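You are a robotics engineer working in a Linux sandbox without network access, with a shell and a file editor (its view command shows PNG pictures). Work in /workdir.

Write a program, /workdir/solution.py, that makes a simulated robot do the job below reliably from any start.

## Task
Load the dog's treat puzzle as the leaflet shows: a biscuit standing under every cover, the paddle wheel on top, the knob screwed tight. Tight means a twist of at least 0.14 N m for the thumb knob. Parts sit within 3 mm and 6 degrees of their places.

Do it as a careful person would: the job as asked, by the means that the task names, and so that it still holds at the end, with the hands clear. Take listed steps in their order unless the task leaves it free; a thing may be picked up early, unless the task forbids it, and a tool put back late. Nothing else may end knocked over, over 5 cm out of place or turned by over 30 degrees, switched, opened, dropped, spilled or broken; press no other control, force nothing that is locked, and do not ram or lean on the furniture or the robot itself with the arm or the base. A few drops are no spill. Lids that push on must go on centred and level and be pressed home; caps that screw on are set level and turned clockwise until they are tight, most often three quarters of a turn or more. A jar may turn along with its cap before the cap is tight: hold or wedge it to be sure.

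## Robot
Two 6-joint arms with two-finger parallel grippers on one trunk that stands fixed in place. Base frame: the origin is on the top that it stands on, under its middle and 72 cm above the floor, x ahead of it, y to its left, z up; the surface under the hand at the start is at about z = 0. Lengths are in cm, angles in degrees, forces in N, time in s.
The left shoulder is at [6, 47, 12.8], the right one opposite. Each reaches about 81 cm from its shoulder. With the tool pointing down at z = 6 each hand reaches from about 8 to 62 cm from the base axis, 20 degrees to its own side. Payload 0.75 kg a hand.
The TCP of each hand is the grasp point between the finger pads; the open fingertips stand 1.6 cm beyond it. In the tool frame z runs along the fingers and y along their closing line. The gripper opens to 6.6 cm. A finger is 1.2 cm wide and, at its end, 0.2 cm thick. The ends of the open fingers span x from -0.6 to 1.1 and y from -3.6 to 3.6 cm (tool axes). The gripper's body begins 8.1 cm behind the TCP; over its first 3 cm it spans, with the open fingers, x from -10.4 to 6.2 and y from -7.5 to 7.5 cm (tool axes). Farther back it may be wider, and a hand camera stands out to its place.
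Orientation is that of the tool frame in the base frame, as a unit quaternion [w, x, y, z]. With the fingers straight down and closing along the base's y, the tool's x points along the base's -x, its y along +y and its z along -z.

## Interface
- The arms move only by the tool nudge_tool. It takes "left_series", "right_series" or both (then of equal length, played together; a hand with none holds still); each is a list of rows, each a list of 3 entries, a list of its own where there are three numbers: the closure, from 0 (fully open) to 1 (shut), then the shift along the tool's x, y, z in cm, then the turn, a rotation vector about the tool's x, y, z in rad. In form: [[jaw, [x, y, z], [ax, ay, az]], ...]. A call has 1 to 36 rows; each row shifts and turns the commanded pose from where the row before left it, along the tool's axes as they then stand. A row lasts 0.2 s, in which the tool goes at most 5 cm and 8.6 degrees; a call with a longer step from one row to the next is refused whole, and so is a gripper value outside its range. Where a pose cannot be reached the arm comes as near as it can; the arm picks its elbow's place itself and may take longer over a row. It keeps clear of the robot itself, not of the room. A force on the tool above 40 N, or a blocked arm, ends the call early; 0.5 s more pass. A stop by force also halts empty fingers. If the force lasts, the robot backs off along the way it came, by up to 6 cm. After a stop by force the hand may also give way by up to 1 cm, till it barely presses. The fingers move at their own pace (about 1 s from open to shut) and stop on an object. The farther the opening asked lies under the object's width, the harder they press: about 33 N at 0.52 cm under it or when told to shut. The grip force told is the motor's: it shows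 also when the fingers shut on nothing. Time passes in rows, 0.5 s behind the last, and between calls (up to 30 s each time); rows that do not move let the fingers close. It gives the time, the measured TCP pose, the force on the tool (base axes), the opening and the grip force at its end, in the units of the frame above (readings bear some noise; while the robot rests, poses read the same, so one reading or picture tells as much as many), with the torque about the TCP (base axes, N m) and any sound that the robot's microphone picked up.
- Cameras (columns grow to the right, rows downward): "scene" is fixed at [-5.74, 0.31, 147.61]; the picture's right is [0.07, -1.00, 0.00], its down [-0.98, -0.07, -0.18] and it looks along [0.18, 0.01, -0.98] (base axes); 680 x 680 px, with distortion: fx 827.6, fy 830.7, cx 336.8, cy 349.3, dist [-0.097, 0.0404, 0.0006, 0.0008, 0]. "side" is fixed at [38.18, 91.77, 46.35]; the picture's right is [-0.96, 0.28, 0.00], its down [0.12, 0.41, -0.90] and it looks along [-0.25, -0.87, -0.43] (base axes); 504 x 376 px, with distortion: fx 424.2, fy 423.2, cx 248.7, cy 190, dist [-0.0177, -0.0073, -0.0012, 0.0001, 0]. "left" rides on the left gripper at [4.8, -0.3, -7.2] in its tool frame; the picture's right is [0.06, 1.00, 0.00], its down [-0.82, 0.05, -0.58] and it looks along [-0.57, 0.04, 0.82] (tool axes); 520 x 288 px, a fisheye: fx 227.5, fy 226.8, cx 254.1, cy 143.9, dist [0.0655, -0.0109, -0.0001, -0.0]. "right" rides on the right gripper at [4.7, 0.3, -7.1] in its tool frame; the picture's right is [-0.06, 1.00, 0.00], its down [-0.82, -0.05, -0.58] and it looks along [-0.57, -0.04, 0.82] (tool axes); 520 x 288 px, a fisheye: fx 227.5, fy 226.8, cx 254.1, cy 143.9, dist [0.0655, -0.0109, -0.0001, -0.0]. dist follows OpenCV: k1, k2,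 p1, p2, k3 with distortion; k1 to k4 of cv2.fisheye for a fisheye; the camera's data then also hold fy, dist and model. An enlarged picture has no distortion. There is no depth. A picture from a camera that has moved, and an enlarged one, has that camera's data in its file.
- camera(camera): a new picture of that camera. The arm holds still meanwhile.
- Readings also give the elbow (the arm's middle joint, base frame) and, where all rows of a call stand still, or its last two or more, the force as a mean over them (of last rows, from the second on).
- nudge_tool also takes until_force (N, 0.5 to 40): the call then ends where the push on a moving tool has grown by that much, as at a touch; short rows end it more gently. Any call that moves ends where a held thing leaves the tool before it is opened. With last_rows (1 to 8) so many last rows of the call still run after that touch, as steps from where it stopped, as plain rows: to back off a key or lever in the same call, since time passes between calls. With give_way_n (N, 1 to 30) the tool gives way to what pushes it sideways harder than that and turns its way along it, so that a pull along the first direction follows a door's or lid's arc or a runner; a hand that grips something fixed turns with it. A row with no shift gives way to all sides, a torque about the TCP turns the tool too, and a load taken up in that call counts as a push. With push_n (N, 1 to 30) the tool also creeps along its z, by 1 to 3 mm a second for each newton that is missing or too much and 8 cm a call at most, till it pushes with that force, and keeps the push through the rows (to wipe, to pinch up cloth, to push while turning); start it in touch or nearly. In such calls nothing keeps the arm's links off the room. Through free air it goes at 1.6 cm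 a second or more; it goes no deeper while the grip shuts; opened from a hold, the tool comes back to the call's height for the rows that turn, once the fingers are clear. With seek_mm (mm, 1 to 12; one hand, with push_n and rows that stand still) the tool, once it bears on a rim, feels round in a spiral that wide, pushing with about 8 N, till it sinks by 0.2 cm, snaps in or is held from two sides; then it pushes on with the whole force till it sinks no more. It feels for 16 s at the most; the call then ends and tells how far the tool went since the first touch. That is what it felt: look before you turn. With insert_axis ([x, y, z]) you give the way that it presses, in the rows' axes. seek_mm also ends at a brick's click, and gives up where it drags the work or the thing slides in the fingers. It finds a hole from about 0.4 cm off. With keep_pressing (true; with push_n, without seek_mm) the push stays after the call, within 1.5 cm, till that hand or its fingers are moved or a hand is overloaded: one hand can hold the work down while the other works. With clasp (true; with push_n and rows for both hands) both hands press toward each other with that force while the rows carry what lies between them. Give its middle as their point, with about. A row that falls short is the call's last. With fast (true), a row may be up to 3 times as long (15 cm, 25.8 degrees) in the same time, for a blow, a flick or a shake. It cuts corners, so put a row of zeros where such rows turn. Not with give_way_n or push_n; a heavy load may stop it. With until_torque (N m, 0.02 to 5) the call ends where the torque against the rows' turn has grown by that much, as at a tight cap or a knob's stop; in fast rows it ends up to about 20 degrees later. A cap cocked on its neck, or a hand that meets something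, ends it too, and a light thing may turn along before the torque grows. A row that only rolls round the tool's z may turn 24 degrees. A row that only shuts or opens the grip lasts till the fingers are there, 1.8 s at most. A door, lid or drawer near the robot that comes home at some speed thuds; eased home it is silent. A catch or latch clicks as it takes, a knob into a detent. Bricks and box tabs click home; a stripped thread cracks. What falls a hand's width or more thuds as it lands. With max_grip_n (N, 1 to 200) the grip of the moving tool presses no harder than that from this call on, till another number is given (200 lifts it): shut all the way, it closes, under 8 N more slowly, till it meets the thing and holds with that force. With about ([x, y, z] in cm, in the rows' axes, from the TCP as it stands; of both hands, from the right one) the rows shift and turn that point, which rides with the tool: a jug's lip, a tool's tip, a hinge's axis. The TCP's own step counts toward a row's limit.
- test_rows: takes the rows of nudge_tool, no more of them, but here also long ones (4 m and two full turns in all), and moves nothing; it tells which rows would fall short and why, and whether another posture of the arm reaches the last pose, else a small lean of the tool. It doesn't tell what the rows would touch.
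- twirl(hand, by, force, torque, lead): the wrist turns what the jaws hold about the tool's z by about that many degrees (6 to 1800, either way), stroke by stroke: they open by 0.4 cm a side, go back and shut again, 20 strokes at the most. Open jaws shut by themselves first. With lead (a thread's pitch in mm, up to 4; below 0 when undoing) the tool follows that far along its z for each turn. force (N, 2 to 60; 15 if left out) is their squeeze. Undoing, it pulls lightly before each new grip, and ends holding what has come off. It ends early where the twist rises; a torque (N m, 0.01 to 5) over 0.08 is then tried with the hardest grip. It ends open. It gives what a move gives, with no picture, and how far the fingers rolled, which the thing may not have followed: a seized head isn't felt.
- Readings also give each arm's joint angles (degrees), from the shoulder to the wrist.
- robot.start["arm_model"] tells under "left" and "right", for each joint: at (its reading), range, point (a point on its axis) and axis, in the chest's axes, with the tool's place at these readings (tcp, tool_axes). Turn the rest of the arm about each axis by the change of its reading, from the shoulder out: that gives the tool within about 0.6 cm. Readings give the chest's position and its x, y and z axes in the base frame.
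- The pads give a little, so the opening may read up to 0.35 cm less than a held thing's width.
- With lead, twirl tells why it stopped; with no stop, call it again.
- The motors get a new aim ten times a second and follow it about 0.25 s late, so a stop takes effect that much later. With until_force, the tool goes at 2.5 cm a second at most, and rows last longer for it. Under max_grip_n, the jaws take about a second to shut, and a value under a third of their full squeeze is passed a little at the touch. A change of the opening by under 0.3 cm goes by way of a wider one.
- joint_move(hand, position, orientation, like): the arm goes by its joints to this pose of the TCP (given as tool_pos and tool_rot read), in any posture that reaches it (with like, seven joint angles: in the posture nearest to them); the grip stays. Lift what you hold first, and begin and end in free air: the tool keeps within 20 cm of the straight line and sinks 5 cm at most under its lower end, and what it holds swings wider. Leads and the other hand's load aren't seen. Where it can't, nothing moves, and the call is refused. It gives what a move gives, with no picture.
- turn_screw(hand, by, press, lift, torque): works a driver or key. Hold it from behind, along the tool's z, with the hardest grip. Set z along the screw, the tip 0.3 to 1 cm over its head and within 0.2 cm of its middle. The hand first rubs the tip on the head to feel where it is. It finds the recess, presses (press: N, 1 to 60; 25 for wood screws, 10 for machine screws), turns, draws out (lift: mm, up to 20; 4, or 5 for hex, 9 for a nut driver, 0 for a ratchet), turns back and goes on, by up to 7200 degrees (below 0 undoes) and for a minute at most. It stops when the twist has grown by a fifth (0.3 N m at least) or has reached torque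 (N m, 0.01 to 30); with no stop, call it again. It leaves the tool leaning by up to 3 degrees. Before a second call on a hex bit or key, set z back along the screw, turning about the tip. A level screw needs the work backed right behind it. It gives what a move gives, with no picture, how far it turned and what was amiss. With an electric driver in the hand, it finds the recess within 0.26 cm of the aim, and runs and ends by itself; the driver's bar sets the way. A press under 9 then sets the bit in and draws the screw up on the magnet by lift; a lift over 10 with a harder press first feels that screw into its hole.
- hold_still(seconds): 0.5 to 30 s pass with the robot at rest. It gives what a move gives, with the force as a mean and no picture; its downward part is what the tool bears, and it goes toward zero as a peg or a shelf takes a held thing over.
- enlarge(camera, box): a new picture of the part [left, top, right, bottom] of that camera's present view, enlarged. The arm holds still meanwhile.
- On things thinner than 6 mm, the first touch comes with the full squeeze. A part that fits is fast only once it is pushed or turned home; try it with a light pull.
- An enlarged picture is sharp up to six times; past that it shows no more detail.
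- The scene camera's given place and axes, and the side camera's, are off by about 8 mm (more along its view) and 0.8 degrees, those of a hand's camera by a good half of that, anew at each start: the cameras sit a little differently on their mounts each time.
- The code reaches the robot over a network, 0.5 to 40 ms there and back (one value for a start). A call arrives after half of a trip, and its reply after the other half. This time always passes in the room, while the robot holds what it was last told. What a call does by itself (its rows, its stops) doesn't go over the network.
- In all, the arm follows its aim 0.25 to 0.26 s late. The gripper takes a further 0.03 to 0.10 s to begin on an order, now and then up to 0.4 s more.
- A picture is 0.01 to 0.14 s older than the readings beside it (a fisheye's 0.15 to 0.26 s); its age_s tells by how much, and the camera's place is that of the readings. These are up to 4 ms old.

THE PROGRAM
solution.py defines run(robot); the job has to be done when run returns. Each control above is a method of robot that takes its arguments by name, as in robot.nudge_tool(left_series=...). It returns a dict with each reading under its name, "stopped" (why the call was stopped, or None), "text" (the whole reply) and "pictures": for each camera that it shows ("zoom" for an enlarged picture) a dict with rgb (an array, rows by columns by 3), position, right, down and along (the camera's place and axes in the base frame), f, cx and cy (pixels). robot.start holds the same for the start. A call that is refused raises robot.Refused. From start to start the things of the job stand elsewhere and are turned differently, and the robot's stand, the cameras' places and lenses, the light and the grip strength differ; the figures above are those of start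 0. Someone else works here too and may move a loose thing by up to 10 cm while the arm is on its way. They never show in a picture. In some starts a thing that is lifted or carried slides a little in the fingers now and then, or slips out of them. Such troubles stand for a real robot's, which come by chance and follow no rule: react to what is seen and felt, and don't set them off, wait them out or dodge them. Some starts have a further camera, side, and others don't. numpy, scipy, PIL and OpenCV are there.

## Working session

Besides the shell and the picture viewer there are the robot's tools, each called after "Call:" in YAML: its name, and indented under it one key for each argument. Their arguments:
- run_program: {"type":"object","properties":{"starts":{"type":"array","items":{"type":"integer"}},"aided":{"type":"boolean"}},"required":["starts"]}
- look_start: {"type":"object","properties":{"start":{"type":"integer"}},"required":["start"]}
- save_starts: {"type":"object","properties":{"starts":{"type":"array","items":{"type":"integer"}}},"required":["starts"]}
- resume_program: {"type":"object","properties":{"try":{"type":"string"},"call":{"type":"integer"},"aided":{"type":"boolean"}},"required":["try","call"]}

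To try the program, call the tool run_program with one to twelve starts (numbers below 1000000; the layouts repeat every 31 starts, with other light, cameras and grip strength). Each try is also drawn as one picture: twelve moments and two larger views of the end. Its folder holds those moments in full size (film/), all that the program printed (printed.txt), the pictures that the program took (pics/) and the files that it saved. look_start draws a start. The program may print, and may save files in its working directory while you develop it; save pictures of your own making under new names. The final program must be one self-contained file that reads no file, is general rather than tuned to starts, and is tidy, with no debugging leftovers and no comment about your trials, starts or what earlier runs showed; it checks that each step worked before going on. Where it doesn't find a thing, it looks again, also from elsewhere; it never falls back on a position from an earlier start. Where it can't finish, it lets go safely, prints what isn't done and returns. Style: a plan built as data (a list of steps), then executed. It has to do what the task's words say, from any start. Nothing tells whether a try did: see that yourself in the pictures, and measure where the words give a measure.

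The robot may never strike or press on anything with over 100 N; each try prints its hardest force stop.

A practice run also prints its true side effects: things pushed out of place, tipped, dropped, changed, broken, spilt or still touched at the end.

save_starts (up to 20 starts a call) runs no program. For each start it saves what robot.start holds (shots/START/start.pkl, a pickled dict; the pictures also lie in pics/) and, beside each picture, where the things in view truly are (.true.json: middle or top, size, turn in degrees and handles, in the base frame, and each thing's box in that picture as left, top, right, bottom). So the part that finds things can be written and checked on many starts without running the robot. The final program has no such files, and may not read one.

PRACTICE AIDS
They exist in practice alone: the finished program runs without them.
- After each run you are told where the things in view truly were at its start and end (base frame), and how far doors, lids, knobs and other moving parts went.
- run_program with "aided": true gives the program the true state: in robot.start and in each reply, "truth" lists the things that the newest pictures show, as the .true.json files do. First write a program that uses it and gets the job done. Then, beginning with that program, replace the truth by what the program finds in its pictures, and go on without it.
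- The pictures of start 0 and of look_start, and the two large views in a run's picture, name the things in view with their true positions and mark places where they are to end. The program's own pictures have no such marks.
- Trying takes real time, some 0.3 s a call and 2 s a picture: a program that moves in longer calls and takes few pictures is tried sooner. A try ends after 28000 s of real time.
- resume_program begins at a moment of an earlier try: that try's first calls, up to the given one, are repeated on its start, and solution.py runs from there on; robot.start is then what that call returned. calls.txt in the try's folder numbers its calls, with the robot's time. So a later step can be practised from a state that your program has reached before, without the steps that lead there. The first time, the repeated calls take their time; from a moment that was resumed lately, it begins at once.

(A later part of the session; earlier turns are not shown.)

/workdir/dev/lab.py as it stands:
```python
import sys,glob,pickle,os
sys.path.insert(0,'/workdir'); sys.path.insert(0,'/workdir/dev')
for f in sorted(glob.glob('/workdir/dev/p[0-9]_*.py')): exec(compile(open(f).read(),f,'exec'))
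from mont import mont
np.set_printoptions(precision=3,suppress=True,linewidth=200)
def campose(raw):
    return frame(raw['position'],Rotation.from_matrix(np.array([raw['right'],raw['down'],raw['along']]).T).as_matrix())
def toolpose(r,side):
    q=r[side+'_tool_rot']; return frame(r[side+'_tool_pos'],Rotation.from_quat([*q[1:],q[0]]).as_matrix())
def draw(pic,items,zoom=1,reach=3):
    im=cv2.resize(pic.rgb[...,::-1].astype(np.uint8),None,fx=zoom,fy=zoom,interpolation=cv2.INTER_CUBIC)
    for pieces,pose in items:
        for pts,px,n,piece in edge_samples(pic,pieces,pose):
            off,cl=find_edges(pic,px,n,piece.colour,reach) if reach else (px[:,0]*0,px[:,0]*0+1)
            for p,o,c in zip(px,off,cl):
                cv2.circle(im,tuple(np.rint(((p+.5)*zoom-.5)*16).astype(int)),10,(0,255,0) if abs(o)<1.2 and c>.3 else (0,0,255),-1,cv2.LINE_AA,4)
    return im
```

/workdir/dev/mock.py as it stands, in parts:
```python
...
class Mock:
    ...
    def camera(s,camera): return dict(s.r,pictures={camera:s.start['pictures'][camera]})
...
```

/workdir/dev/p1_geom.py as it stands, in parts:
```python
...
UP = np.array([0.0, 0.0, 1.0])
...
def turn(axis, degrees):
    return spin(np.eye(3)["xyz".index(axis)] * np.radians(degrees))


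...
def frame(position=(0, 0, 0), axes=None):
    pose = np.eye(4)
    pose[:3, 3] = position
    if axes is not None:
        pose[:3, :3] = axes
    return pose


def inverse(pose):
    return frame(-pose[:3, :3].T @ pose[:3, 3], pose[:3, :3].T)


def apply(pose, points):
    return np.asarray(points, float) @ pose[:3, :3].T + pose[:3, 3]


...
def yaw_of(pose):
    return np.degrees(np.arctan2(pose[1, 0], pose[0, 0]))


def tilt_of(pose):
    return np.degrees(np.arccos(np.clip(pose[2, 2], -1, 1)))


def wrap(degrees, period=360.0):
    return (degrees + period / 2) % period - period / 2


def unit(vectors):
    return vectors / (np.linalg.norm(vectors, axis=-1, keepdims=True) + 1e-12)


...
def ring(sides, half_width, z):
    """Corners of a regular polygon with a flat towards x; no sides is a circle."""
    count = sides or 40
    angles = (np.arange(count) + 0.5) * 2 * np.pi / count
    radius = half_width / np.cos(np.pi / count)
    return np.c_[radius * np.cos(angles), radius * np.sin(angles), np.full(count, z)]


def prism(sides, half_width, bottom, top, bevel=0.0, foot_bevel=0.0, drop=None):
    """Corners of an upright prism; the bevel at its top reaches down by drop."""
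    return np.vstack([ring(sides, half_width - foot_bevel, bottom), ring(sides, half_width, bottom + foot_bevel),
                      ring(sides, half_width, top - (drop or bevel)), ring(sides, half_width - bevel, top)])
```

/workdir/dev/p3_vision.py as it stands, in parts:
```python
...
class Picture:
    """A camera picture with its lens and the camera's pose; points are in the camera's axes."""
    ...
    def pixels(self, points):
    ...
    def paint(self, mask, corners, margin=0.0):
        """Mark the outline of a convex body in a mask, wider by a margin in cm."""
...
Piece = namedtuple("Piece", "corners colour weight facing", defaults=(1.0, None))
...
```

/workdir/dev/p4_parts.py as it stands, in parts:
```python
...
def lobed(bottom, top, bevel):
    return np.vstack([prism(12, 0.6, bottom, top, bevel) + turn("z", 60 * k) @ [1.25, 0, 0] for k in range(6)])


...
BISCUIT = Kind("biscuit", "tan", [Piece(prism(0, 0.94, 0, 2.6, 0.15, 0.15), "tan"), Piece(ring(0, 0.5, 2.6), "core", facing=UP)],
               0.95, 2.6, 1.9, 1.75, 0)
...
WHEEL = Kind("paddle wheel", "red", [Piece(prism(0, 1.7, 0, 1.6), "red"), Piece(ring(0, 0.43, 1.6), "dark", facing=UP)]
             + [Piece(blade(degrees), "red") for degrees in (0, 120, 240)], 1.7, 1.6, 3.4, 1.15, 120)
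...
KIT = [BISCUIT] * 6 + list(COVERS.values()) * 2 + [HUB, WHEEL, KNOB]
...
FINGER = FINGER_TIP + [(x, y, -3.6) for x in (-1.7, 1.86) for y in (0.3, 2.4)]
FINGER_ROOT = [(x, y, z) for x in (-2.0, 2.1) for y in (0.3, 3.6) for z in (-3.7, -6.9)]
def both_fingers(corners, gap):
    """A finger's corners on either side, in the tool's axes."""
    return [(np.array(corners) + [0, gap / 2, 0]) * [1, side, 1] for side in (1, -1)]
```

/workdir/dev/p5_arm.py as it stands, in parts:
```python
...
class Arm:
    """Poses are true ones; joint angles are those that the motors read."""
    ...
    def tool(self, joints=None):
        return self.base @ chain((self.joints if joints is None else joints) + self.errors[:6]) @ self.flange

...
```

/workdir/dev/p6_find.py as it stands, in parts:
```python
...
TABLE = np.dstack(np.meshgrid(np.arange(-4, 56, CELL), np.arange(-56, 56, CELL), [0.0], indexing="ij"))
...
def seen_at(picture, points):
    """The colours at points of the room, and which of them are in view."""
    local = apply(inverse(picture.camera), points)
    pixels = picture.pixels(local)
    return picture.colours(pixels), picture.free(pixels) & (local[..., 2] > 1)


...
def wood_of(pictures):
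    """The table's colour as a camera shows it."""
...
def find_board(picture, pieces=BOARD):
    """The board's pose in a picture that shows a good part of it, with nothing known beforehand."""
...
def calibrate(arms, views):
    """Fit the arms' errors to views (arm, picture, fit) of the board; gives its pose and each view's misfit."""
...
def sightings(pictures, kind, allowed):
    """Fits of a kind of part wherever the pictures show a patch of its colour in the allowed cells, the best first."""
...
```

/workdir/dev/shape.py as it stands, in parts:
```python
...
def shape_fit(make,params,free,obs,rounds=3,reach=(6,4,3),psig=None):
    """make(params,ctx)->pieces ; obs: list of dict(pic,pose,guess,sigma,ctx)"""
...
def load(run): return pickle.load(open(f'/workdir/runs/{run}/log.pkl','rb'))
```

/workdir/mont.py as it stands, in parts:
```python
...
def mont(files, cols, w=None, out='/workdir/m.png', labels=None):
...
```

Call:
run_program:
  starts: [0,2,5,7,14,16,17,19]
  aided: true

```text
start 0: the program ran to its end; ended at 49 s after 42 calls; force stops 0; side effects: none; picture: runs/008_start0/film.png
truly, at the start (base frame, cm): treat puzzle board middle [29.5, 2.4, 4.2], turned -176.0 degrees; dog biscuit middle [23.0, 38.6, 0.9], turned -4.0 degrees; round cover middle [43.2, -22.2, 1.8], turned -37.0 degrees; dog biscuit middle [39.9, 39.4, 1.3], turned 117.0 degrees; square cover middle [28.3, -34.9, 1.8], turned -98.0 degrees; dog biscuit middle [10.1, 9.8, 1.3], turned -140.0 degrees; hexagonal cover middle [24.3, -27.6, 1.8], turned 84.0 degrees; dog biscuit middle [8.7, 21.0, 1.3], turned 17.0 degrees; round cover middle [12.1, -22.1, 1.8], turned -132.0 degrees; dog biscuit middle [7.5, 27.9, 1.3], turned 11.0 degrees; square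 cover middle [10.4, -5.0, 1.8], turned 103.0 degrees; dog biscuit middle [19.8, 22.9, 2.0], turned -90.0 degrees; hexagonal cover middle [28.9, -18.5, 1.8], turned -64.0 degrees; spinner hub middle [46.7, 6.6, 2.0], turned 172.0 degrees; paddle wheel middle [40.3, 26.9, 0.8], turned 87.0 degrees; thumb knob middle [44.4, -32.3, 1.0], turned 104.0 degrees
truly, at the end (base frame, cm): treat puzzle board middle [29.5, 2.4, 4.2], turned -176.0 degrees; dog biscuit middle [23.0, 38.6, 0.9], turned -4.0 degrees; round cover middle [43.2, -22.2, 1.8], turned -37.0 degrees; dog biscuit middle [39.9, 39.4, 1.3], turned 117.0 degrees; square cover middle [28.3, -34.9, 1.8], turned -98.0 degrees; dog biscuit middle [10.1, 9.8, 1.3], turned -140.0 degrees; hexagonal cover middle [24.3, -27.6, 1.8], turned 84.0 degrees; dog biscuit middle [8.7, 21.0, 1.3], turned 17.0 degrees; round cover middle [12.1, -22.1, 1.8], turned -132.0 degrees; dog biscuit middle [7.5, 27.9, 1.3], turned 11.0 degrees; square cover middle [10.4, -5.0, 1.8], turned 103.0 degrees; dog biscuit middle [19.8, 22.9, 2.0], turned -90.0 degrees; hexagonal cover middle [28.9, -18.5, 1.8], turned -64.0 degrees; spinner hub middle [46.7, 6.6, 2.0], turned 172.0 degrees; paddle wheel middle [40.3, 26.9, 0.8], turned 87.0 degrees; thumb knob middle [44.4, -32.3, 1.0], turned 104.0 degrees
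True [ 4.84 -0.19 -6.91]
True [ 4.8   0.77 -7.35]

start 2: the program ran to its end; ended at 50 s after 42 calls; force stops 0; side effects: none; picture: runs/008_start2/film.png
truly, at the start (base frame, cm): treat puzzle board middle [27.0, 2.3, 4.2], turned -90.0 degrees; dog biscuit middle [11.1, 4.7, 1.3], turned 141.0 degrees; round cover middle [19.5, -46.9, 1.8], turned -23.0 degrees; dog biscuit middle [14.7, 15.6, 0.9], turned -174.0 degrees; square cover middle [5.3, -12.7, 1.8], turned 40.0 degrees; dog biscuit middle [2.2, 10.3, 1.3], turned 27.0 degrees; hexagonal cover middle [22.4, -24.6, 1.8], turned 165.0 degrees; dog biscuit middle [26.0, 42.9, 1.3], turned 73.0 degrees; round cover middle [13.9, -15.1, 1.8], turned -141.0 degrees; dog biscuit middle [19.9, 18.7, 2.0], turned 128.0 degrees; square cover middle [40.8, -16.0, 1.8], turned -25.0 degrees; dog biscuit middle [43.6, 10.2, 1.3], turned -88.0 degrees; hexagonal cover middle [21.3, -36.0, 1.8], turned 104.0 degrees; spinner hub middle [26.9, -42.1, 2.0], turned 102.0 degrees; paddle wheel middle [36.7, 29.7, 0.8], turned 98.0 degrees; thumb knob middle [31.6, -25.6, 1.0], turned 38.0 degrees
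truly, at the end (base frame, cm): treat puzzle board middle [27.0, 2.3, 4.2], turned -90.0 degrees; dog biscuit middle [11.1, 4.7, 1.3], turned 141.0 degrees; round cover middle [19.5, -46.9, 1.8], turned -23.0 degrees; dog biscuit middle [14.7, 15.6, 0.9], turned -174.0 degrees; square cover middle [5.3, -12.7, 1.8], turned 40.0 degrees; dog biscuit middle [2.2, 10.3, 1.3], turned 27.0 degrees; hexagonal cover middle [22.4, -24.6, 1.8], turned 165.0 degrees; dog biscuit middle [26.0, 42.9, 1.3], turned 73.0 degrees; round cover middle [13.9, -15.1, 1.8], turned -141.0 degrees; dog biscuit middle [19.9, 18.7, 2.0], turned 128.0 degrees; square cover middle [40.8, -16.0, 1.8], turned -25.0 degrees; dog biscuit middle [43.6, 10.2, 1.3], turned -88.0 degrees; hexagonal cover middle [21.3, -36.0, 1.8], turned 104.0 degrees; spinner hub middle [26.9, -42.1, 2.0], turned 102.0 degrees; paddle wheel middle [36.7, 29.7, 0.8], turned 98.0 degrees; thumb knob middle [31.6, -25.6, 1.0], turned 38.0 degrees
True [ 4.57 -0.1  -7.7 ]
True [ 4.87 -0.11 -7.57]

start 5: the program ran to its end; ended at 49 s after 42 calls; force stops 0; side effects: none; picture: runs/008_start5/film.png
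truly, at the start (base frame, cm): treat puzzle board middle [33.6, -3.4, 4.2], turned -93.0 degrees; dog biscuit middle [42.5, 34.5, 1.3], turned -73.0 degrees; round cover middle [14.7, -10.9, 1.8], turned -94.0 degrees; dog biscuit middle [16.7, 20.9, 1.0], turned -84.0 degrees; square cover middle [44.0, -42.9, 1.8], turned 112.0 degrees; dog biscuit middle [27.2, 38.3, 1.3], turned 57.0 degrees; hexagonal cover middle [37.7, -22.7, 1.8], turned 177.0 degrees; dog biscuit middle [23.2, 20.0, 2.0], turned 55.0 degrees; round cover middle [29.1, -24.2, 1.8], turned 148.0 degrees; dog biscuit middle [11.7, 24.5, 1.3], turned 179.0 degrees; square cover middle [19.7, -47.4, 1.8], turned 173.0 degrees; dog biscuit middle [28.4, 10.7, 1.0], turned -2.0 degrees; hexagonal cover middle [41.7, -30.8, 1.8], turned -2.0 degrees; spinner hub middle [17.1, -37.4, 2.0], turned 65.0 degrees; paddle wheel middle [42.6, 22.6, 0.8], turned 90.0 degrees; thumb knob middle [11.7, -18.8, 1.0], turned -164.0 degrees
truly, at the end (base frame, cm): treat puzzle board middle [33.6, -3.4, 4.2], turned -93.0 degrees; dog biscuit middle [42.5, 34.5, 1.3], turned -73.0 degrees; round cover middle [14.7, -10.9, 1.8], turned -94.0 degrees; dog biscuit middle [16.7, 20.9, 1.0], turned -84.0 degrees; square cover middle [44.0, -42.9, 1.8], turned 112.0 degrees; dog biscuit middle [27.2, 38.3, 1.3], turned 57.0 degrees; hexagonal cover middle [37.7, -22.7, 1.8], turned 177.0 degrees; dog biscuit middle [23.2, 20.0, 2.0], turned 55.0 degrees; round cover middle [29.1, -24.2, 1.8], turned 148.0 degrees; dog biscuit middle [11.7, 24.5, 1.3], turned 179.0 degrees; square cover middle [19.7, -47.4, 1.8], turned 173.0 degrees; dog biscuit middle [28.4, 10.7, 1.0], turned -2.0 degrees; hexagonal cover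 middle [41.7, -30.8, 1.8], turned -2.0 degrees; spinner hub middle [17.1, -37.4, 2.0], turned 65.0 degrees; paddle wheel middle [42.6, 22.6, 0.8], turned 90.0 degrees; thumb knob middle [11.7, -18.8, 1.0], turned -164.0 degrees
True [ 4.8  -0.58 -7.12]
True [ 4.52  0.96 -6.84]

start 7: the program ran to its end; ended at 47 s after 42 calls; force stops 0; side effects: none; picture: runs/008_start7/film.png
truly, at the start (base frame, cm): treat puzzle board middle [31.0, -2.5, 4.2], turned -95.0 degrees; dog biscuit middle [20.8, 37.6, 1.3], turned 12.0 degrees; round cover middle [30.1, -24.1, 1.8], turned -61.0 degrees; dog biscuit middle [13.2, 15.0, 1.3], turned 136.0 degrees; square cover middle [40.8, -44.7, 1.8], turned 152.0 degrees; dog biscuit middle [33.1, 24.5, 0.9], turned 96.0 degrees; hexagonal cover middle [14.2, -31.4, 1.8], turned 169.0 degrees; dog biscuit middle [49.1, 9.2, 1.3], turned 146.0 degrees; round cover middle [24.6, -33.6, 1.8], turned -94.0 degrees; dog biscuit middle [48.2, -0.6, 1.3], turned 64.0 degrees; square cover middle [38.1, -25.4, 1.8], turned -169.0 degrees; dog biscuit middle [10.8, 4.5, 1.3], turned -53.0 degrees; hexagonal cover middle [31.3, -39.6, 1.8], turned 118.0 degrees; spinner hub middle [47.2, -23.9, 2.0], turned 179.0 degrees; paddle wheel middle [42.6, 24.2, 0.8], turned 91.0 degrees; thumb knob middle [13.4, -18.9, 1.0], turned 99.0 degrees
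truly, at the end (base frame, cm): treat puzzle board middle [31.0, -2.5, 4.2], turned -95.0 degrees; dog biscuit middle [20.8, 37.6, 1.3], turned 12.0 degrees; round cover middle [30.1, -24.1, 1.8], turned -61.0 degrees; dog biscuit middle [13.2, 15.0, 1.3], turned 136.0 degrees; square cover middle [40.8, -44.7, 1.8], turned 152.0 degrees; dog biscuit middle [33.1, 24.5, 0.9], turned 96.0 degrees; hexagonal cover middle [14.2, -31.4, 1.8], turned 169.0 degrees; dog biscuit middle [49.1, 9.2, 1.3], turned 146.0 degrees; round cover middle [24.6, -33.6, 1.8], turned -94.0 degrees; dog biscuit middle [48.2, -0.6, 1.3], turned 64.0 degrees; square cover middle [38.1, -25.4, 1.8], turned -169.0 degrees; dog biscuit middle [10.8, 4.5, 1.3], turned -53.0 degrees; hexagonal cover middle [31.3, -39.6, 1.8], turned 118.0 degrees; spinner hub middle [47.2, -23.9, 2.0], turned 179.0 degrees; paddle wheel middle [42.6, 24.2, 0.8], turned 91.0 degrees; thumb knob middle [13.4, -18.9, 1.0], turned 99.0 degrees
True [ 5.51 -0.51 -7.95]
True [ 4.94  0.38 -7.39]

start 14: the program ran to its end; ended at 51 s after 42 calls; force stops 0; side effects: none; picture: runs/008_start14/film.png
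truly, at the start (base frame, cm): treat puzzle board middle [33.6, -7.0, 4.2], turned -92.0 degrees; dog biscuit middle [43.0, 32.5, 1.3], turned 93.0 degrees; round cover middle [20.6, -52.8, 1.8], turned -169.0 degrees; dog biscuit middle [14.6, 5.3, 1.3], turned -47.0 degrees; square cover middle [41.0, -27.2, 1.8], turned 109.0 degrees; dog biscuit middle [16.1, -8.5, 1.3], turned -94.0 degrees; hexagonal cover middle [47.1, -39.7, 1.8], turned 62.0 degrees; dog biscuit middle [8.7, 3.5, 1.3], turned -156.0 degrees; round cover middle [38.2, -47.3, 1.8], turned 36.0 degrees; dog biscuit middle [29.5, 24.4, 2.0], turned 81.0 degrees; square cover middle [37.9, -36.8, 1.8], turned -162.0 degrees; dog biscuit middle [8.5, 16.6, 1.3], turned -169.0 degrees; hexagonal cover middle [27.4, -27.3, 1.8], turned -45.0 degrees; spinner hub middle [24.5, -43.9, 2.0], turned -163.0 degrees; paddle wheel middle [41.6, 17.4, 0.8], turned 88.0 degrees; thumb knob middle [15.2, -25.1, 1.0], turned 157.0 degrees
truly, at the end (base frame, cm): treat puzzle board middle [33.6, -7.0, 4.2], turned -92.0 degrees; dog biscuit middle [43.0, 32.5, 1.3], turned 93.0 degrees; round cover middle [20.6, -52.8, 1.8], turned -169.0 degrees; dog biscuit middle [14.6, 5.3, 1.3], turned -47.0 degrees; square cover middle [41.0, -27.2, 1.8], turned 109.0 degrees; dog biscuit middle [16.1, -8.5, 1.3], turned -94.0 degrees; hexagonal cover middle [47.1, -39.7, 1.8], turned 62.0 degrees; dog biscuit middle [8.7, 3.5, 1.3], turned -156.0 degrees; round cover middle [38.2, -47.3, 1.8], turned 36.0 degrees; dog biscuit middle [29.5, 24.4, 2.0], turned 81.0 degrees; square cover middle [37.9, -36.8, 1.8], turned -162.0 degrees; dog biscuit middle [8.5, 16.6, 1.3], turned -169.0 degrees; hexagonal cover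 middle [27.4, -27.3, 1.8], turned -45.0 degrees; spinner hub middle [24.5, -43.9, 2.0], turned -163.0 degrees; paddle wheel middle [41.6, 17.4, 0.8], turned 88.0 degrees; thumb knob middle [15.2, -25.1, 1.0], turned 157.0 degrees
True [ 4.74 -0.07 -6.87]
True [ 4.19  0.42 -6.47]

start 16: the program ran to its end; ended at 47 s after 42 calls; force stops 0; side effects: none; picture: runs/008_start16/film.png
truly, at the start (base frame, cm): treat puzzle board middle [31.7, -4.3, 4.2], turned -91.0 degrees; dog biscuit middle [25.1, 19.2, 2.0], turned 168.0 degrees; round cover middle [10.1, -18.9, 1.8], turned -180.0 degrees; dog biscuit middle [38.2, 14.7, 1.3], turned 52.0 degrees; square cover middle [10.5, -7.8, 1.8], turned -104.0 degrees; dog biscuit middle [14.4, 5.1, 1.3], turned 42.0 degrees; hexagonal cover middle [44.3, -31.5, 1.8], turned -177.0 degrees; dog biscuit middle [20.0, 19.8, 2.0], turned -12.0 degrees; round cover middle [27.8, -36.1, 1.8], turned 176.0 degrees; dog biscuit middle [12.7, -0.4, 1.3], turned 135.0 degrees; square cover middle [28.9, -23.8, 1.8], turned 127.0 degrees; dog biscuit middle [14.6, 15.9, 0.9], turned -75.0 degrees; hexagonal cover middle [28.0, -46.9, 1.8], turned -33.0 degrees; spinner hub middle [39.0, -24.0, 2.0], turned -25.0 degrees; paddle wheel middle [40.1, 27.2, 0.8], turned 92.0 degrees; thumb knob middle [13.8, -32.9, 1.0], turned 121.0 degrees
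truly, at the end (base frame, cm): treat puzzle board middle [31.7, -4.3, 4.2], turned -91.0 degrees; dog biscuit middle [25.1, 19.2, 2.0], turned 168.0 degrees; round cover middle [10.1, -18.9, 1.8], turned -180.0 degrees; dog biscuit middle [38.2, 14.7, 1.3], turned 52.0 degrees; square cover middle [10.5, -7.8, 1.8], turned -104.0 degrees; dog biscuit middle [14.4, 5.1, 1.3], turned 42.0 degrees; hexagonal cover middle [44.3, -31.5, 1.8], turned -177.0 degrees; dog biscuit middle [20.0, 19.8, 2.0], turned -12.0 degrees; round cover middle [27.8, -36.1, 1.8], turned 176.0 degrees; dog biscuit middle [12.7, -0.4, 1.3], turned 135.0 degrees; square cover middle [28.9, -23.8, 1.8], turned 127.0 degrees; dog biscuit middle [14.6, 15.9, 0.9], turned -75.0 degrees; hexagonal cover middle [28.0, -46.9, 1.8], turned -33.0 degrees; spinner hub middle [39.0, -24.0, 2.0], turned -25.0 degrees; paddle wheel middle [40.1, 27.2, 0.8], turned 92.0 degrees; thumb knob middle [13.8, -32.9, 1.0], turned 121.0 degrees
True [ 5.01 -0.01 -7.6 ]
True [ 4.63  0.47 -7.39]

start 17: the program ran to its end; ended at 49 s after 42 calls; force stops 0; side effects: none; picture: runs/008_start17/film.png
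truly, at the start (base frame, cm): treat puzzle board middle [27.1, -4.0, 4.2], turned -87.0 degrees; dog biscuit middle [21.1, 35.3, 1.3], turned -78.0 degrees; round cover middle [36.1, -23.8, 1.8], turned -106.0 degrees; dog biscuit middle [27.8, 11.2, 0.9], turned 44.0 degrees; square cover middle [6.2, -18.6, 1.8], turned 130.0 degrees; dog biscuit middle [5.4, 7.7, 1.3], turned 133.0 degrees; hexagonal cover middle [29.8, -22.7, 1.8], turned -3.0 degrees; dog biscuit middle [2.5, 17.8, 1.3], turned -25.0 degrees; round cover middle [29.7, -51.6, 1.8], turned -50.0 degrees; dog biscuit middle [10.7, -0.6, 1.3], turned 81.0 degrees; square cover middle [23.5, -41.9, 1.8], turned 106.0 degrees; dog biscuit middle [16.5, 13.9, 2.0], turned -26.0 degrees; hexagonal cover middle [22.0, -23.9, 1.8], turned -89.0 degrees; spinner hub middle [43.9, 4.3, 2.0], turned 18.0 degrees; paddle wheel middle [37.6, 23.7, 0.8], turned 88.0 degrees; thumb knob middle [29.3, -32.6, 1.0], turned 108.0 degrees
truly, at the end (base frame, cm): treat puzzle board middle [27.1, -4.0, 4.2], turned -87.0 degrees; dog biscuit middle [21.1, 35.3, 1.3], turned -78.0 degrees; round cover middle [36.1, -23.8, 1.8], turned -106.0 degrees; dog biscuit middle [27.8, 11.2, 0.9], turned 44.0 degrees; square cover middle [6.2, -18.6, 1.8], turned 130.0 degrees; dog biscuit middle [5.4, 7.7, 1.3], turned 133.0 degrees; hexagonal cover middle [29.8, -22.7, 1.8], turned -3.0 degrees; dog biscuit middle [2.5, 17.8, 1.3], turned -25.0 degrees; round cover middle [29.7, -51.6, 1.8], turned -50.0 degrees; dog biscuit middle [10.7, -0.6, 1.3], turned 81.0 degrees; square cover middle [23.5, -41.9, 1.8], turned 106.0 degrees; dog biscuit middle [16.5, 13.9, 2.0], turned -26.0 degrees; hexagonal cover middle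 [22.0, -23.9, 1.8], turned -89.0 degrees; spinner hub middle [43.9, 4.3, 2.0], turned 18.0 degrees; paddle wheel middle [37.6, 23.7, 0.8], turned 88.0 degrees; thumb knob middle [29.3, -32.6, 1.0], turned 108.0 degrees
True [ 5.09 -0.35 -8.25]
True [ 4.4   0.06 -6.64]

start 19: the program ran to its end; ended at 47 s after 42 calls; force stops 0; side effects: none; picture: runs/008_start19/film.png
truly, at the start (base frame, cm): treat puzzle board middle [32.0, -2.7, 4.2], turned -90.0 degrees; dog biscuit middle [28.9, 33.0, 2.0], turned -42.0 degrees; round cover middle [37.8, -19.7, 1.8], turned 120.0 degrees; dog biscuit middle [14.4, -7.8, 1.3], turned 113.0 degrees; square cover middle [35.5, -28.8, 1.8], turned -174.0 degrees; dog biscuit middle [27.9, 14.3, 0.9], turned -179.0 degrees; hexagonal cover middle [18.5, -21.4, 1.8], turned 84.0 degrees; dog biscuit middle [5.1, 16.1, 1.3], turned -97.0 degrees; round cover middle [25.4, -23.4, 1.8], turned -82.0 degrees; dog biscuit middle [16.3, 3.3, 1.3], turned -152.0 degrees; square cover middle [20.4, -36.0, 1.8], turned -127.0 degrees; dog biscuit middle [24.5, 24.4, 2.0], turned 8.0 degrees; hexagonal cover middle [42.0, -33.3, 1.8], turned 107.0 degrees; spinner hub middle [45.8, -24.5, 2.0], turned -60.0 degrees; paddle wheel middle [41.9, 23.3, 0.8], turned 90.0 degrees; thumb knob middle [39.2, -44.0, 1.0], turned -142.0 degrees
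truly, at the end (base frame, cm): treat puzzle board middle [32.0, -2.7, 4.2], turned -90.0 degrees; dog biscuit middle [28.9, 33.0, 2.0], turned -42.0 degrees; round cover middle [37.8, -19.7, 1.8], turned 120.0 degrees; dog biscuit middle [14.4, -7.8, 1.3], turned 113.0 degrees; square cover middle [35.5, -28.8, 1.8], turned -174.0 degrees; dog biscuit middle [27.9, 14.3, 0.9], turned -179.0 degrees; hexagonal cover middle [18.5, -21.4, 1.8], turned 84.0 degrees; dog biscuit middle [5.1, 16.1, 1.3], turned -97.0 degrees; round cover middle [25.4, -23.4, 1.8], turned -82.0 degrees; dog biscuit middle [16.3, 3.3, 1.3], turned -152.0 degrees; square cover middle [20.4, -36.0, 1.8], turned -127.0 degrees; dog biscuit middle [24.5, 24.4, 2.0], turned 8.0 degrees; hexagonal cover middle [42.0, -33.3, 1.8], turned 107.0 degrees; spinner hub middle [45.8, -24.5, 2.0], turned -60.0 degrees; paddle wheel middle [41.9, 23.3, 0.8], turned 90.0 degrees; thumb knob middle [39.2, -44.0, 1.0], turned -142.0 degrees
True [ 4.75 -0.13 -7.28]
True [ 4.53 -0.05 -6.87]
```

```bash
cd /workdir/dev; cat >> shape.py <<'E'
def pic_of(e):
    raw=dict(e['raw']); raw['rgb']=cv2.imdecode(raw['rgb'],1); p=Picture(raw,e['wood']); p.camera=e['camera']; p.joints=e['pjoints']
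    for c in both_fingers(FINGER,e['gap'])+both_fingers(FINGER_ROOT,e['gap']): p.paint(p.blocked,apply(inverse(e['mount']),c),.08)
    return p
KINDS={k.name:k for k in KIT}; KINDS['dog biscuit']=BISCUIT
def crop(p,pieces,pose,mid,w=30,out=200,reach=2):
    c=inverse(p.camera)@pose; u=p.pixels(apply(c,mid)); z=int(np.ceil(out/2/w)); im=draw(p,[(pieces,c)],z,reach)
    return cv2.resize(cv2.getRectSubPix(im,(2*w*z,2*w*z),tuple(map(float,(u+.5)*z))),(out,out),interpolation=cv2.INTER_AREA)
E
cat > t_sur.py <<'E'
from shape import *
import time
class R: pass
for d in sys.argv[1:]:
    n=int(d.split('start')[1]); L=load(d); r=R(); r.start=pickle.load(open(f'/workdir/shots/{n%31}/start.pkl','rb')); arms={s:Arm(r,s) for s in('left','right')}; pics=[]; T={}
    for e in L:
        for t in e.get('truth') or []: T[t['name'],tuple(t['centre'])]=t
        if e['tag']=='look' and e['raw'].get('model'): a=arms[e['side']]; a.mount=e['mount']; pics.append((a,pic_of(e)))
    t=time.time(); views=[(a,p,find_board(p)) for a,p in pics]; print(n,[(f.seen,round(f.share,2)) for a,p,f in views])
    views=[v for v in views if v[2].share>.7 and v[2].seen>150]
    B,e=calibrate(list(arms.values()),views); print('   t %.0f'%(time.time()-t),B[:2,3],round(yaw_of(B),1),e.round(1))
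    for a in arms.values():
        own=[p for b,p in pics if b is a]
        for p in own: p.camera=a.tool(p.joints)@a.mount
        w=wood_of(own)
        for p in own: p.wood=w
    pickle.dump(([p for a,p in pics],list(T.values()),B),open(f'/tmp/sur{n}.pkl','wb'))
E
export OMP_NUM_THREADS=1 OPENBLAS_NUM_THREADS=1; (timeout 550 python3 t_sur.py 008_start{0,2,5,7} > /tmp/a.txt &  timeout 550 python3 t_sur.py 008_start{14,16,17,19} >/tmp/b.txt; wait); cat /tmp/a.txt /tmp/b.txt
cat > t_det.py <<'E'
from shape import *
import time,collections
S=collections.defaultdict(list); bad=[]; t0=time.time()
for n in map(int,sys.argv[1:]):
    pics,truth,B=pickle.load(open(f'/tmp/sur{n}.pkl','rb'))
    allowed=(TABLE[...,0]<53)&(np.linalg.norm(TABLE-B[:3,3],axis=-1)>12)
    for k in {k.name:k for k in KIT}.values():
        T=[t for t in truth if KINDS.get(t['name']) is k]; hit=set()
        for f,sc in sightings(pics,k,allowed):
            m=apply(f.pose,UP*k.height/2); d=[np.hypot(*(m-t['centre'])[:2]) for t in T]; i=int(np.argmin(d)); t=T[i]
            ok=min(d)<(3.5 if k is WHEEL else 1.2); post=abs(tilt_of(f.pose)-t['tilt'])<30
            if ok: hit.add(i)
            S[k.name,int(ok)].append((f.share,sc,min(d),m[2]-t['centre'][2],wrap(yaw_of(f.pose)-t['yaw'],k.period or 360),f.seen))
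            if (not ok and f.share>.45) or (ok and (f.share<.6 or not post)):
                p=max(pics,key=lambda p:seen_at(p,m[None])[1][0]*unit(p.camera[:3,3]-m)[2]); bad.append((f'{n} {k.name[:4]} {ok*1}{post*1} {f.share:.2f} {sc:.2f}',crop(p,k.pieces,f.pose,UP*k.height/2)))
        for i,t in enumerate(T):
            if i not in hit: print('MISS',n,t['name'],t['centre'],t['tilt'])
print(time.time()-t0)
for k in sorted(S):
    v=np.array(S[k]); print(k,len(v),'share',np.percentile(v[:,0],[0,10,50,100]).round(2),'score',np.percentile(v[:,1],[0,10,50,100]).round(2),'d %.2f dz %.2f'%(np.median(v[:,2]),np.median(v[:,3])),'yaw',np.percentile(v[:,4],[10,50,90]).round(0),v[:,5].min())
bad=bad[:40]
if bad: mont([b[1] for b in bad],8,None,'/workdir/m.png',[b[0] for b in bad])
E
timeout 500 python3 t_det.py 0 2 5 7 14 16 17 19
```

```text
0 [(0, 0.0), (0, 0.0), (375, 0.92), (512, 0.98), (446, 0.9), (508, 0.98), (332, 0.93), (506, 0.94), (0, 0.0), (0, 0.0), (0, 0.0), (338, 0.93), (535, 0.96), (476, 0.91), (407, 0.91), (384, 0.96), (444, 0.91), (0, 0.0)]
   t 9 [29.948  2.313] 3.4 [0.4 0.7 0.4 0.4 0.4 0.3 0.3 0.4 0.9 0.4 0.4 0.7]
2 [(0, 0.0), (0, 0.0), (400, 0.93), (517, 0.95), (462, 0.94), (456, 0.98), (366, 0.97), (497, 0.96), (0, 0.0), (0, 0.0), (0, 0.0), (294, 0.86), (505, 0.93), (447, 0.89), (404, 0.91), (410, 0.91), (446, 0.9), (0, 0.0)]
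   t 11 [26.93   2.199] 89.5 [0.4 0.4 0.6 0.4 0.6 0.3 0.2 0.5 0.6 0.6 1.1 0.8]
5 [(0, 0.0), (0, 0.0), (326, 0.94), (545, 0.98), (493, 0.96), (462, 0.98), (348, 0.93), (387, 0.92), (0, 0.0), (0, 0.0), (0, 0.0), (352, 0.97), (589, 0.98), (502, 0.95), (535, 0.98), (349, 0.97), (465, 0.92), (0, 0.0)]
   t 12 [33.849 -3.791] 86.7 [0.5 1.  0.5 0.4 0.6 0.5 0.5 0.4 0.7 0.4 0.6 0.4]
7 [(0, 0.0), (0, 0.0), (394, 0.96), (494, 0.98), (416, 0.94), (440, 1.0), (409, 0.96), (439, 0.92), (0, 0.0), (0, 0.0), (0, 0.0), (388, 0.94), (510, 0.96), (454, 0.96), (511, 0.96), (349, 0.95), (455, 0.91), (0, 0.0)]
   t 11 [31.258 -2.07 ] 85.8 [0.5 0.4 0.4 0.6 0.4 0.5 0.1 0.3 0.3 0.2 0.3 0.4]
14 [(0, 0.0), (0, 0.0), (353, 0.92), (459, 0.94), (430, 0.95), (345, 0.96), (382, 0.94), (308, 0.82), (0, 0.0), (0, 0.0), (0, 0.0), (371, 0.96), (455, 0.97), (457, 0.96), (565, 0.97), (260, 0.95), (523, 0.94), (0, 0.0)]
   t 9 [33.584 -7.081] 88.3 [0.5 0.6 0.4 0.5 0.3 0.3 0.4 0.4 0.3 0.6 0.3 0.3]
16 [(0, 0.0), (0, 0.0), (354, 0.93), (485, 0.94), (446, 0.93), (397, 0.98), (376, 0.95), (387, 0.91), (0, 0.0), (0, 0.0), (0, 0.0), (400, 0.94), (492, 0.96), (489, 0.96), (505, 0.97), (320, 0.94), (500, 0.93), (0, 0.0)]
   t 11 [31.585 -4.317] 89.8 [0.4 0.3 0.3 0.5 0.4 0.5 0.4 0.4 0.6 0.8 0.6 0.5]
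17 [(0, 0.0), (0, 0.0), (338, 0.93), (499, 0.96), (437, 0.91), (355, 0.99), (410, 0.94), (455, 0.94), (0, 0.0), (0, 0.0), (0, 0.0), (451, 0.96), (548, 0.97), (426, 0.89), (430, 0.93), (347, 0.97), (522, 0.95), (0, 0.0)]
   t 12 [27.237 -3.807] 93.3 [0.3 0.4 0.3 0.2 0.3 0.4 0.4 0.4 0.5 0.3 0.7 0.3]
19 [(0, 0.0), (0, 0.0), (331, 0.96), (545, 0.96), (523, 0.96), (448, 0.98), (358, 0.93), (377, 0.91), (0, 0.0), (0, 0.0), (0, 0.0), (405, 0.94), (549, 0.98), (511, 0.96), (524, 0.97), (361, 0.96), (468, 0.92), (0, 0.0)]
   t 12 [32.062 -2.939] 89.9 [0.3 0.3 0.3 0.3 0.2 0.4 0.3 0.5 0.5 0.6 0.5 0.4]
MISS 0 dog biscuit [19.8, 22.9, 2.0] 0
MISS 0 spinner hub [46.7, 6.6, 2.0] 0
MISS 7 dog biscuit [49.1, 9.2, 1.3] 0
MISS 7 spinner hub [47.2, -23.9, 2.0] 0
MISS 14 dog biscuit [29.5, 24.4, 2.0] 0
MISS 19 dog biscuit [28.9, 33.0, 2.0] 0
114.03076767921448
('biscuit', 0) 36 share [0.2  0.25 0.34 0.51] score [0.5  0.52 0.55 0.66] d 29.90 dz -0.27 yaw [-123.   12.  121.] 19.0
('biscuit', 1) 44 share [0.65 0.74 0.88 1.  ] score [0.51 0.55 0.63 0.86] d 0.25 dz -0.24 yaw [-134.  -15.  105.] 70.0
('hexagonal cover', 1) 16 share [0.7  0.76 0.88 0.97] score [0.78 0.82 0.89 0.93] d 0.32 dz -0.35 yaw [-2. -0.  1.] 93.0
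('paddle wheel', 0) 24 share [0.05 0.07 0.09 0.12] score [0.46 0.49 0.5  0.52] d 8.22 dz -0.00 yaw [15. 27. 44.] 27.0
('paddle wheel', 1) 8 share [0.35 0.36 0.38 0.46] score [0.46 0.47 0.49 0.5 ] d 1.90 dz 0.03 yaw [-32. -31. -29.] 179.0
('round cover', 0) 11 share [0.   0.01 0.16 0.26] score [0.18 0.18 0.2  0.26] d 32.58 dz -0.05 yaw [-120.   82.  169.] 0.0
('round cover', 1) 16 share [0.83 0.85 0.91 1.  ] score [0.73 0.79 0.9  0.93] d 0.27 dz -0.34 yaw [-134.   71.  155.] 43.0
('spinner hub', 0) 34 share [0.08 0.14 0.33 0.6 ] score [0.4  0.44 0.66 0.9 ] d 36.32 dz -0.49 yaw [-161.  -22.  114.] 6.0
('spinner hub', 1) 6 share [0.57 0.59 0.71 0.75] score [0.44 0.5  0.64 0.72] d 0.21 dz -0.28 yaw [-83.   3. 111.] 154.0
('square cover', 1) 16 share [0.67 0.68 0.77 0.95] score [0.71 0.78 0.89 0.93] d 0.28 dz -0.40 yaw [-1. -0.  1.] 87.0
('thumb knob', 0) 32 share [0.14 0.18 0.3  0.55] score [0.45 0.47 0.52 0.58] d 36.14 dz -0.05 yaw [-22.  -3.  22.] 6.0
('thumb knob', 1) 8 share [0.73 0.76 0.83 0.92] score [0.76 0.77 0.81 0.86] d 0.22 dz -0.17 yaw [-25.  26.  29.] 66.0
```

View /workdir/m.png

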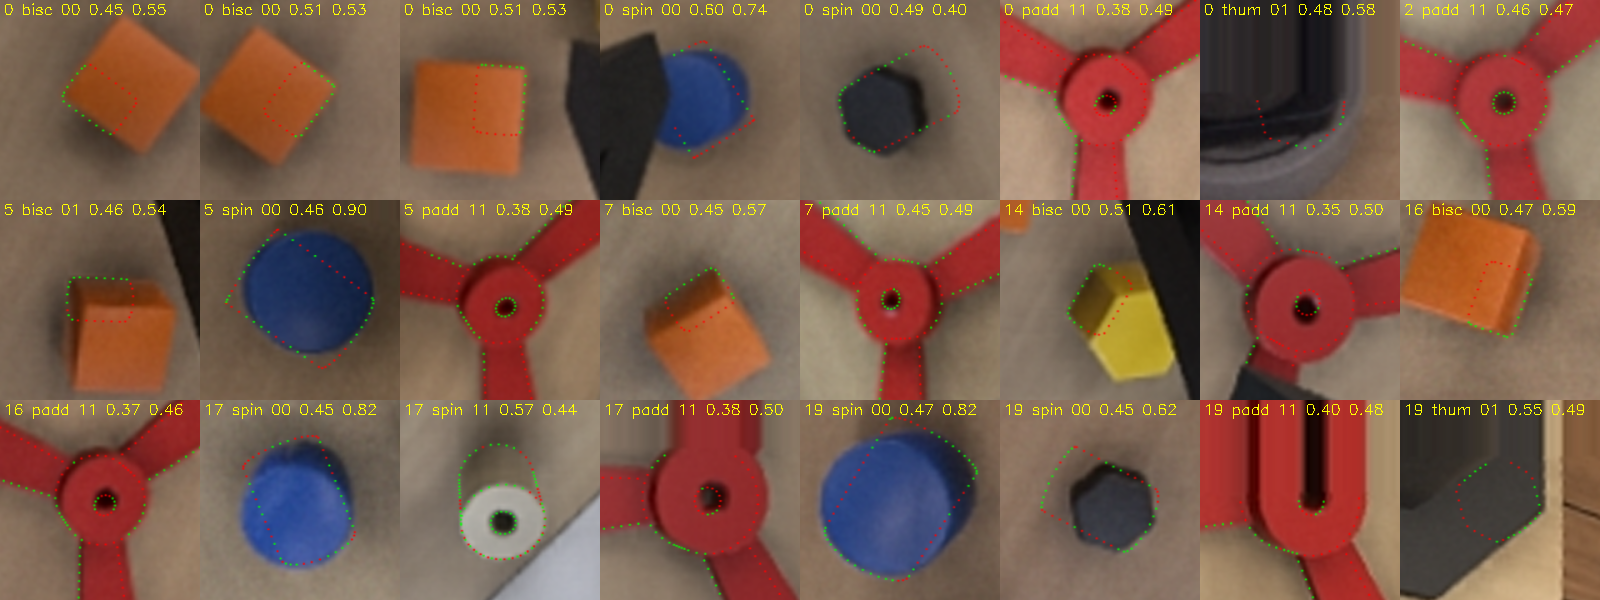

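```bash
cd /workdir/dev; cat > t_shape.py <<'E'
from shape import *
def mk(name):
    def bl(p,d):
        flat=np.vstack([ring(24,p['rb'],p['b0'])+[p['xb'],0,0],[[1.3,p['w0'],p['b0']],[1.3,-p['w0'],p['b0']]]]); return np.vstack([flat,flat+(p['b1']-p['b0'])*UP])@turn('z',d).T
    if 'wheel' in name: return (lambda p,c:[Piece(prism(0,p['r'],0,1.6,.03)+p['dz']*UP,'red')]+[Piece(bl(p,d)+p['dz']*UP,'red') for d in(0,120,240)]),dict(r=1.7,rb=1.25,xb=8.4,w0=.7,b0=0,b1=.4,dz=-.3),['r','rb','xb','w0','b1','dz']
    if 'cover' in name:
        k=KINDS[name]; s={0:0,90:4,60:6}[k.period]; return (lambda p,c:[Piece(prism(s,p['r'],0,p['h'],.1)+p['dz']*UP,k.colour)]),dict(r=2,h=3.5,dz=-.3),['r','h','dz']
    if 'knob' in name: return (lambda p,c:[Piece(lobed(0,p['h'],.15)*[p['s'],p['s'],1]+p['dz']*UP,'black')]),dict(s=1,h=1.9,dz=-.3),['s','h','dz']
    if 'bisc' in name: return (lambda p,c:[Piece(prism(0,p['r'],0,p['h'],.15,.15)+p['dz']*UP,'tan')]),dict(r=.94,h=2.6,dz=-.3),['r','h','dz']
D=[pickle.load(open(f'/tmp/sur{n}.pkl','rb')) for n in (0,2,5,7,14,16,17,19)]
for name in sys.argv[1:]:
    k=KINDS[name]; make,p,free=mk(name); obs=[]
    for pics,truth,B in D:
        allowed=(TABLE[...,0]<53)&(np.linalg.norm(TABLE-B[:3,3],axis=-1)>12)
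        for f,sc in sightings(pics,k,allowed)[:3]:
            if f.share<(.3 if k is WHEEL else .65) or tilt_of(f.pose)>5 or f.pose[2,3]>.1: continue
            W=frame([*f.pose[:2,3],0],turn('z',yaw_of(f.pose)))
            for pic in pics:
                if seen_at(pic,W[None,:3,3])[1][0] and unit(pic.camera[:3,3]-W[:3,3])[2]>.55:
                    g=inverse(pic.camera)@W; obs.append(dict(pic=pic,pose=g,guess=g,sigma=np.r_[.08,.08,.06,np.radians([.2,.2,2])]))
    print(name,len(obs)); p=shape_fit(make,p,free,obs[::1+len(obs)//30],3,(5,3,2))
E
export OMP_NUM_THREADS=1 OPENBLAS_NUM_THREADS=1; (timeout 550 python3 t_shape.py 'paddle wheel' 'thumb knob' 'round cover' > /tmp/a.txt &  timeout 550 python3 t_shape.py 'square cover' 'hexagonal cover' biscuit >/tmp/b.txt; wait); grep -v "round [01]" /tmp/a.txt /tmp/b.txt
```

```text
/tmp/a.txt:paddle wheel 13
/tmp/a.txt:round 2 n 1507 mad 0.12 r=1.846(0.008) rb=1.531(0.008) xb=8.416(0.016) w0=0.878(0.010) b1=0.461(0.023) dz=-0.065(0.034)
/tmp/a.txt:thumb knob 45
/tmp/a.txt:round 2 n 696 mad 0.14 s=1.002(0.004) h=1.391(0.035) dz=0.237(0.037)
/tmp/a.txt:round cover 88
/tmp/a.txt:round 2 n 1309 mad 0.10 r=1.961(0.004) h=3.342(0.027) dz=-0.167(0.029)
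/tmp/b.txt:square cover 88
/tmp/b.txt:round 2 n 1502 mad 0.18 r=1.928(0.004) h=3.437(0.025) dz=-0.256(0.030)
/tmp/b.txt:hexagonal cover 82
/tmp/b.txt:round 2 n 1228 mad 0.15 r=1.939(0.005) h=3.455(0.029) dz=-0.154(0.031)
/tmp/b.txt:biscuit 108
/tmp/b.txt:round 2 n 556 mad 0.22 r=0.952(0.008) h=2.310(0.040) dz=-0.324(0.034)
```

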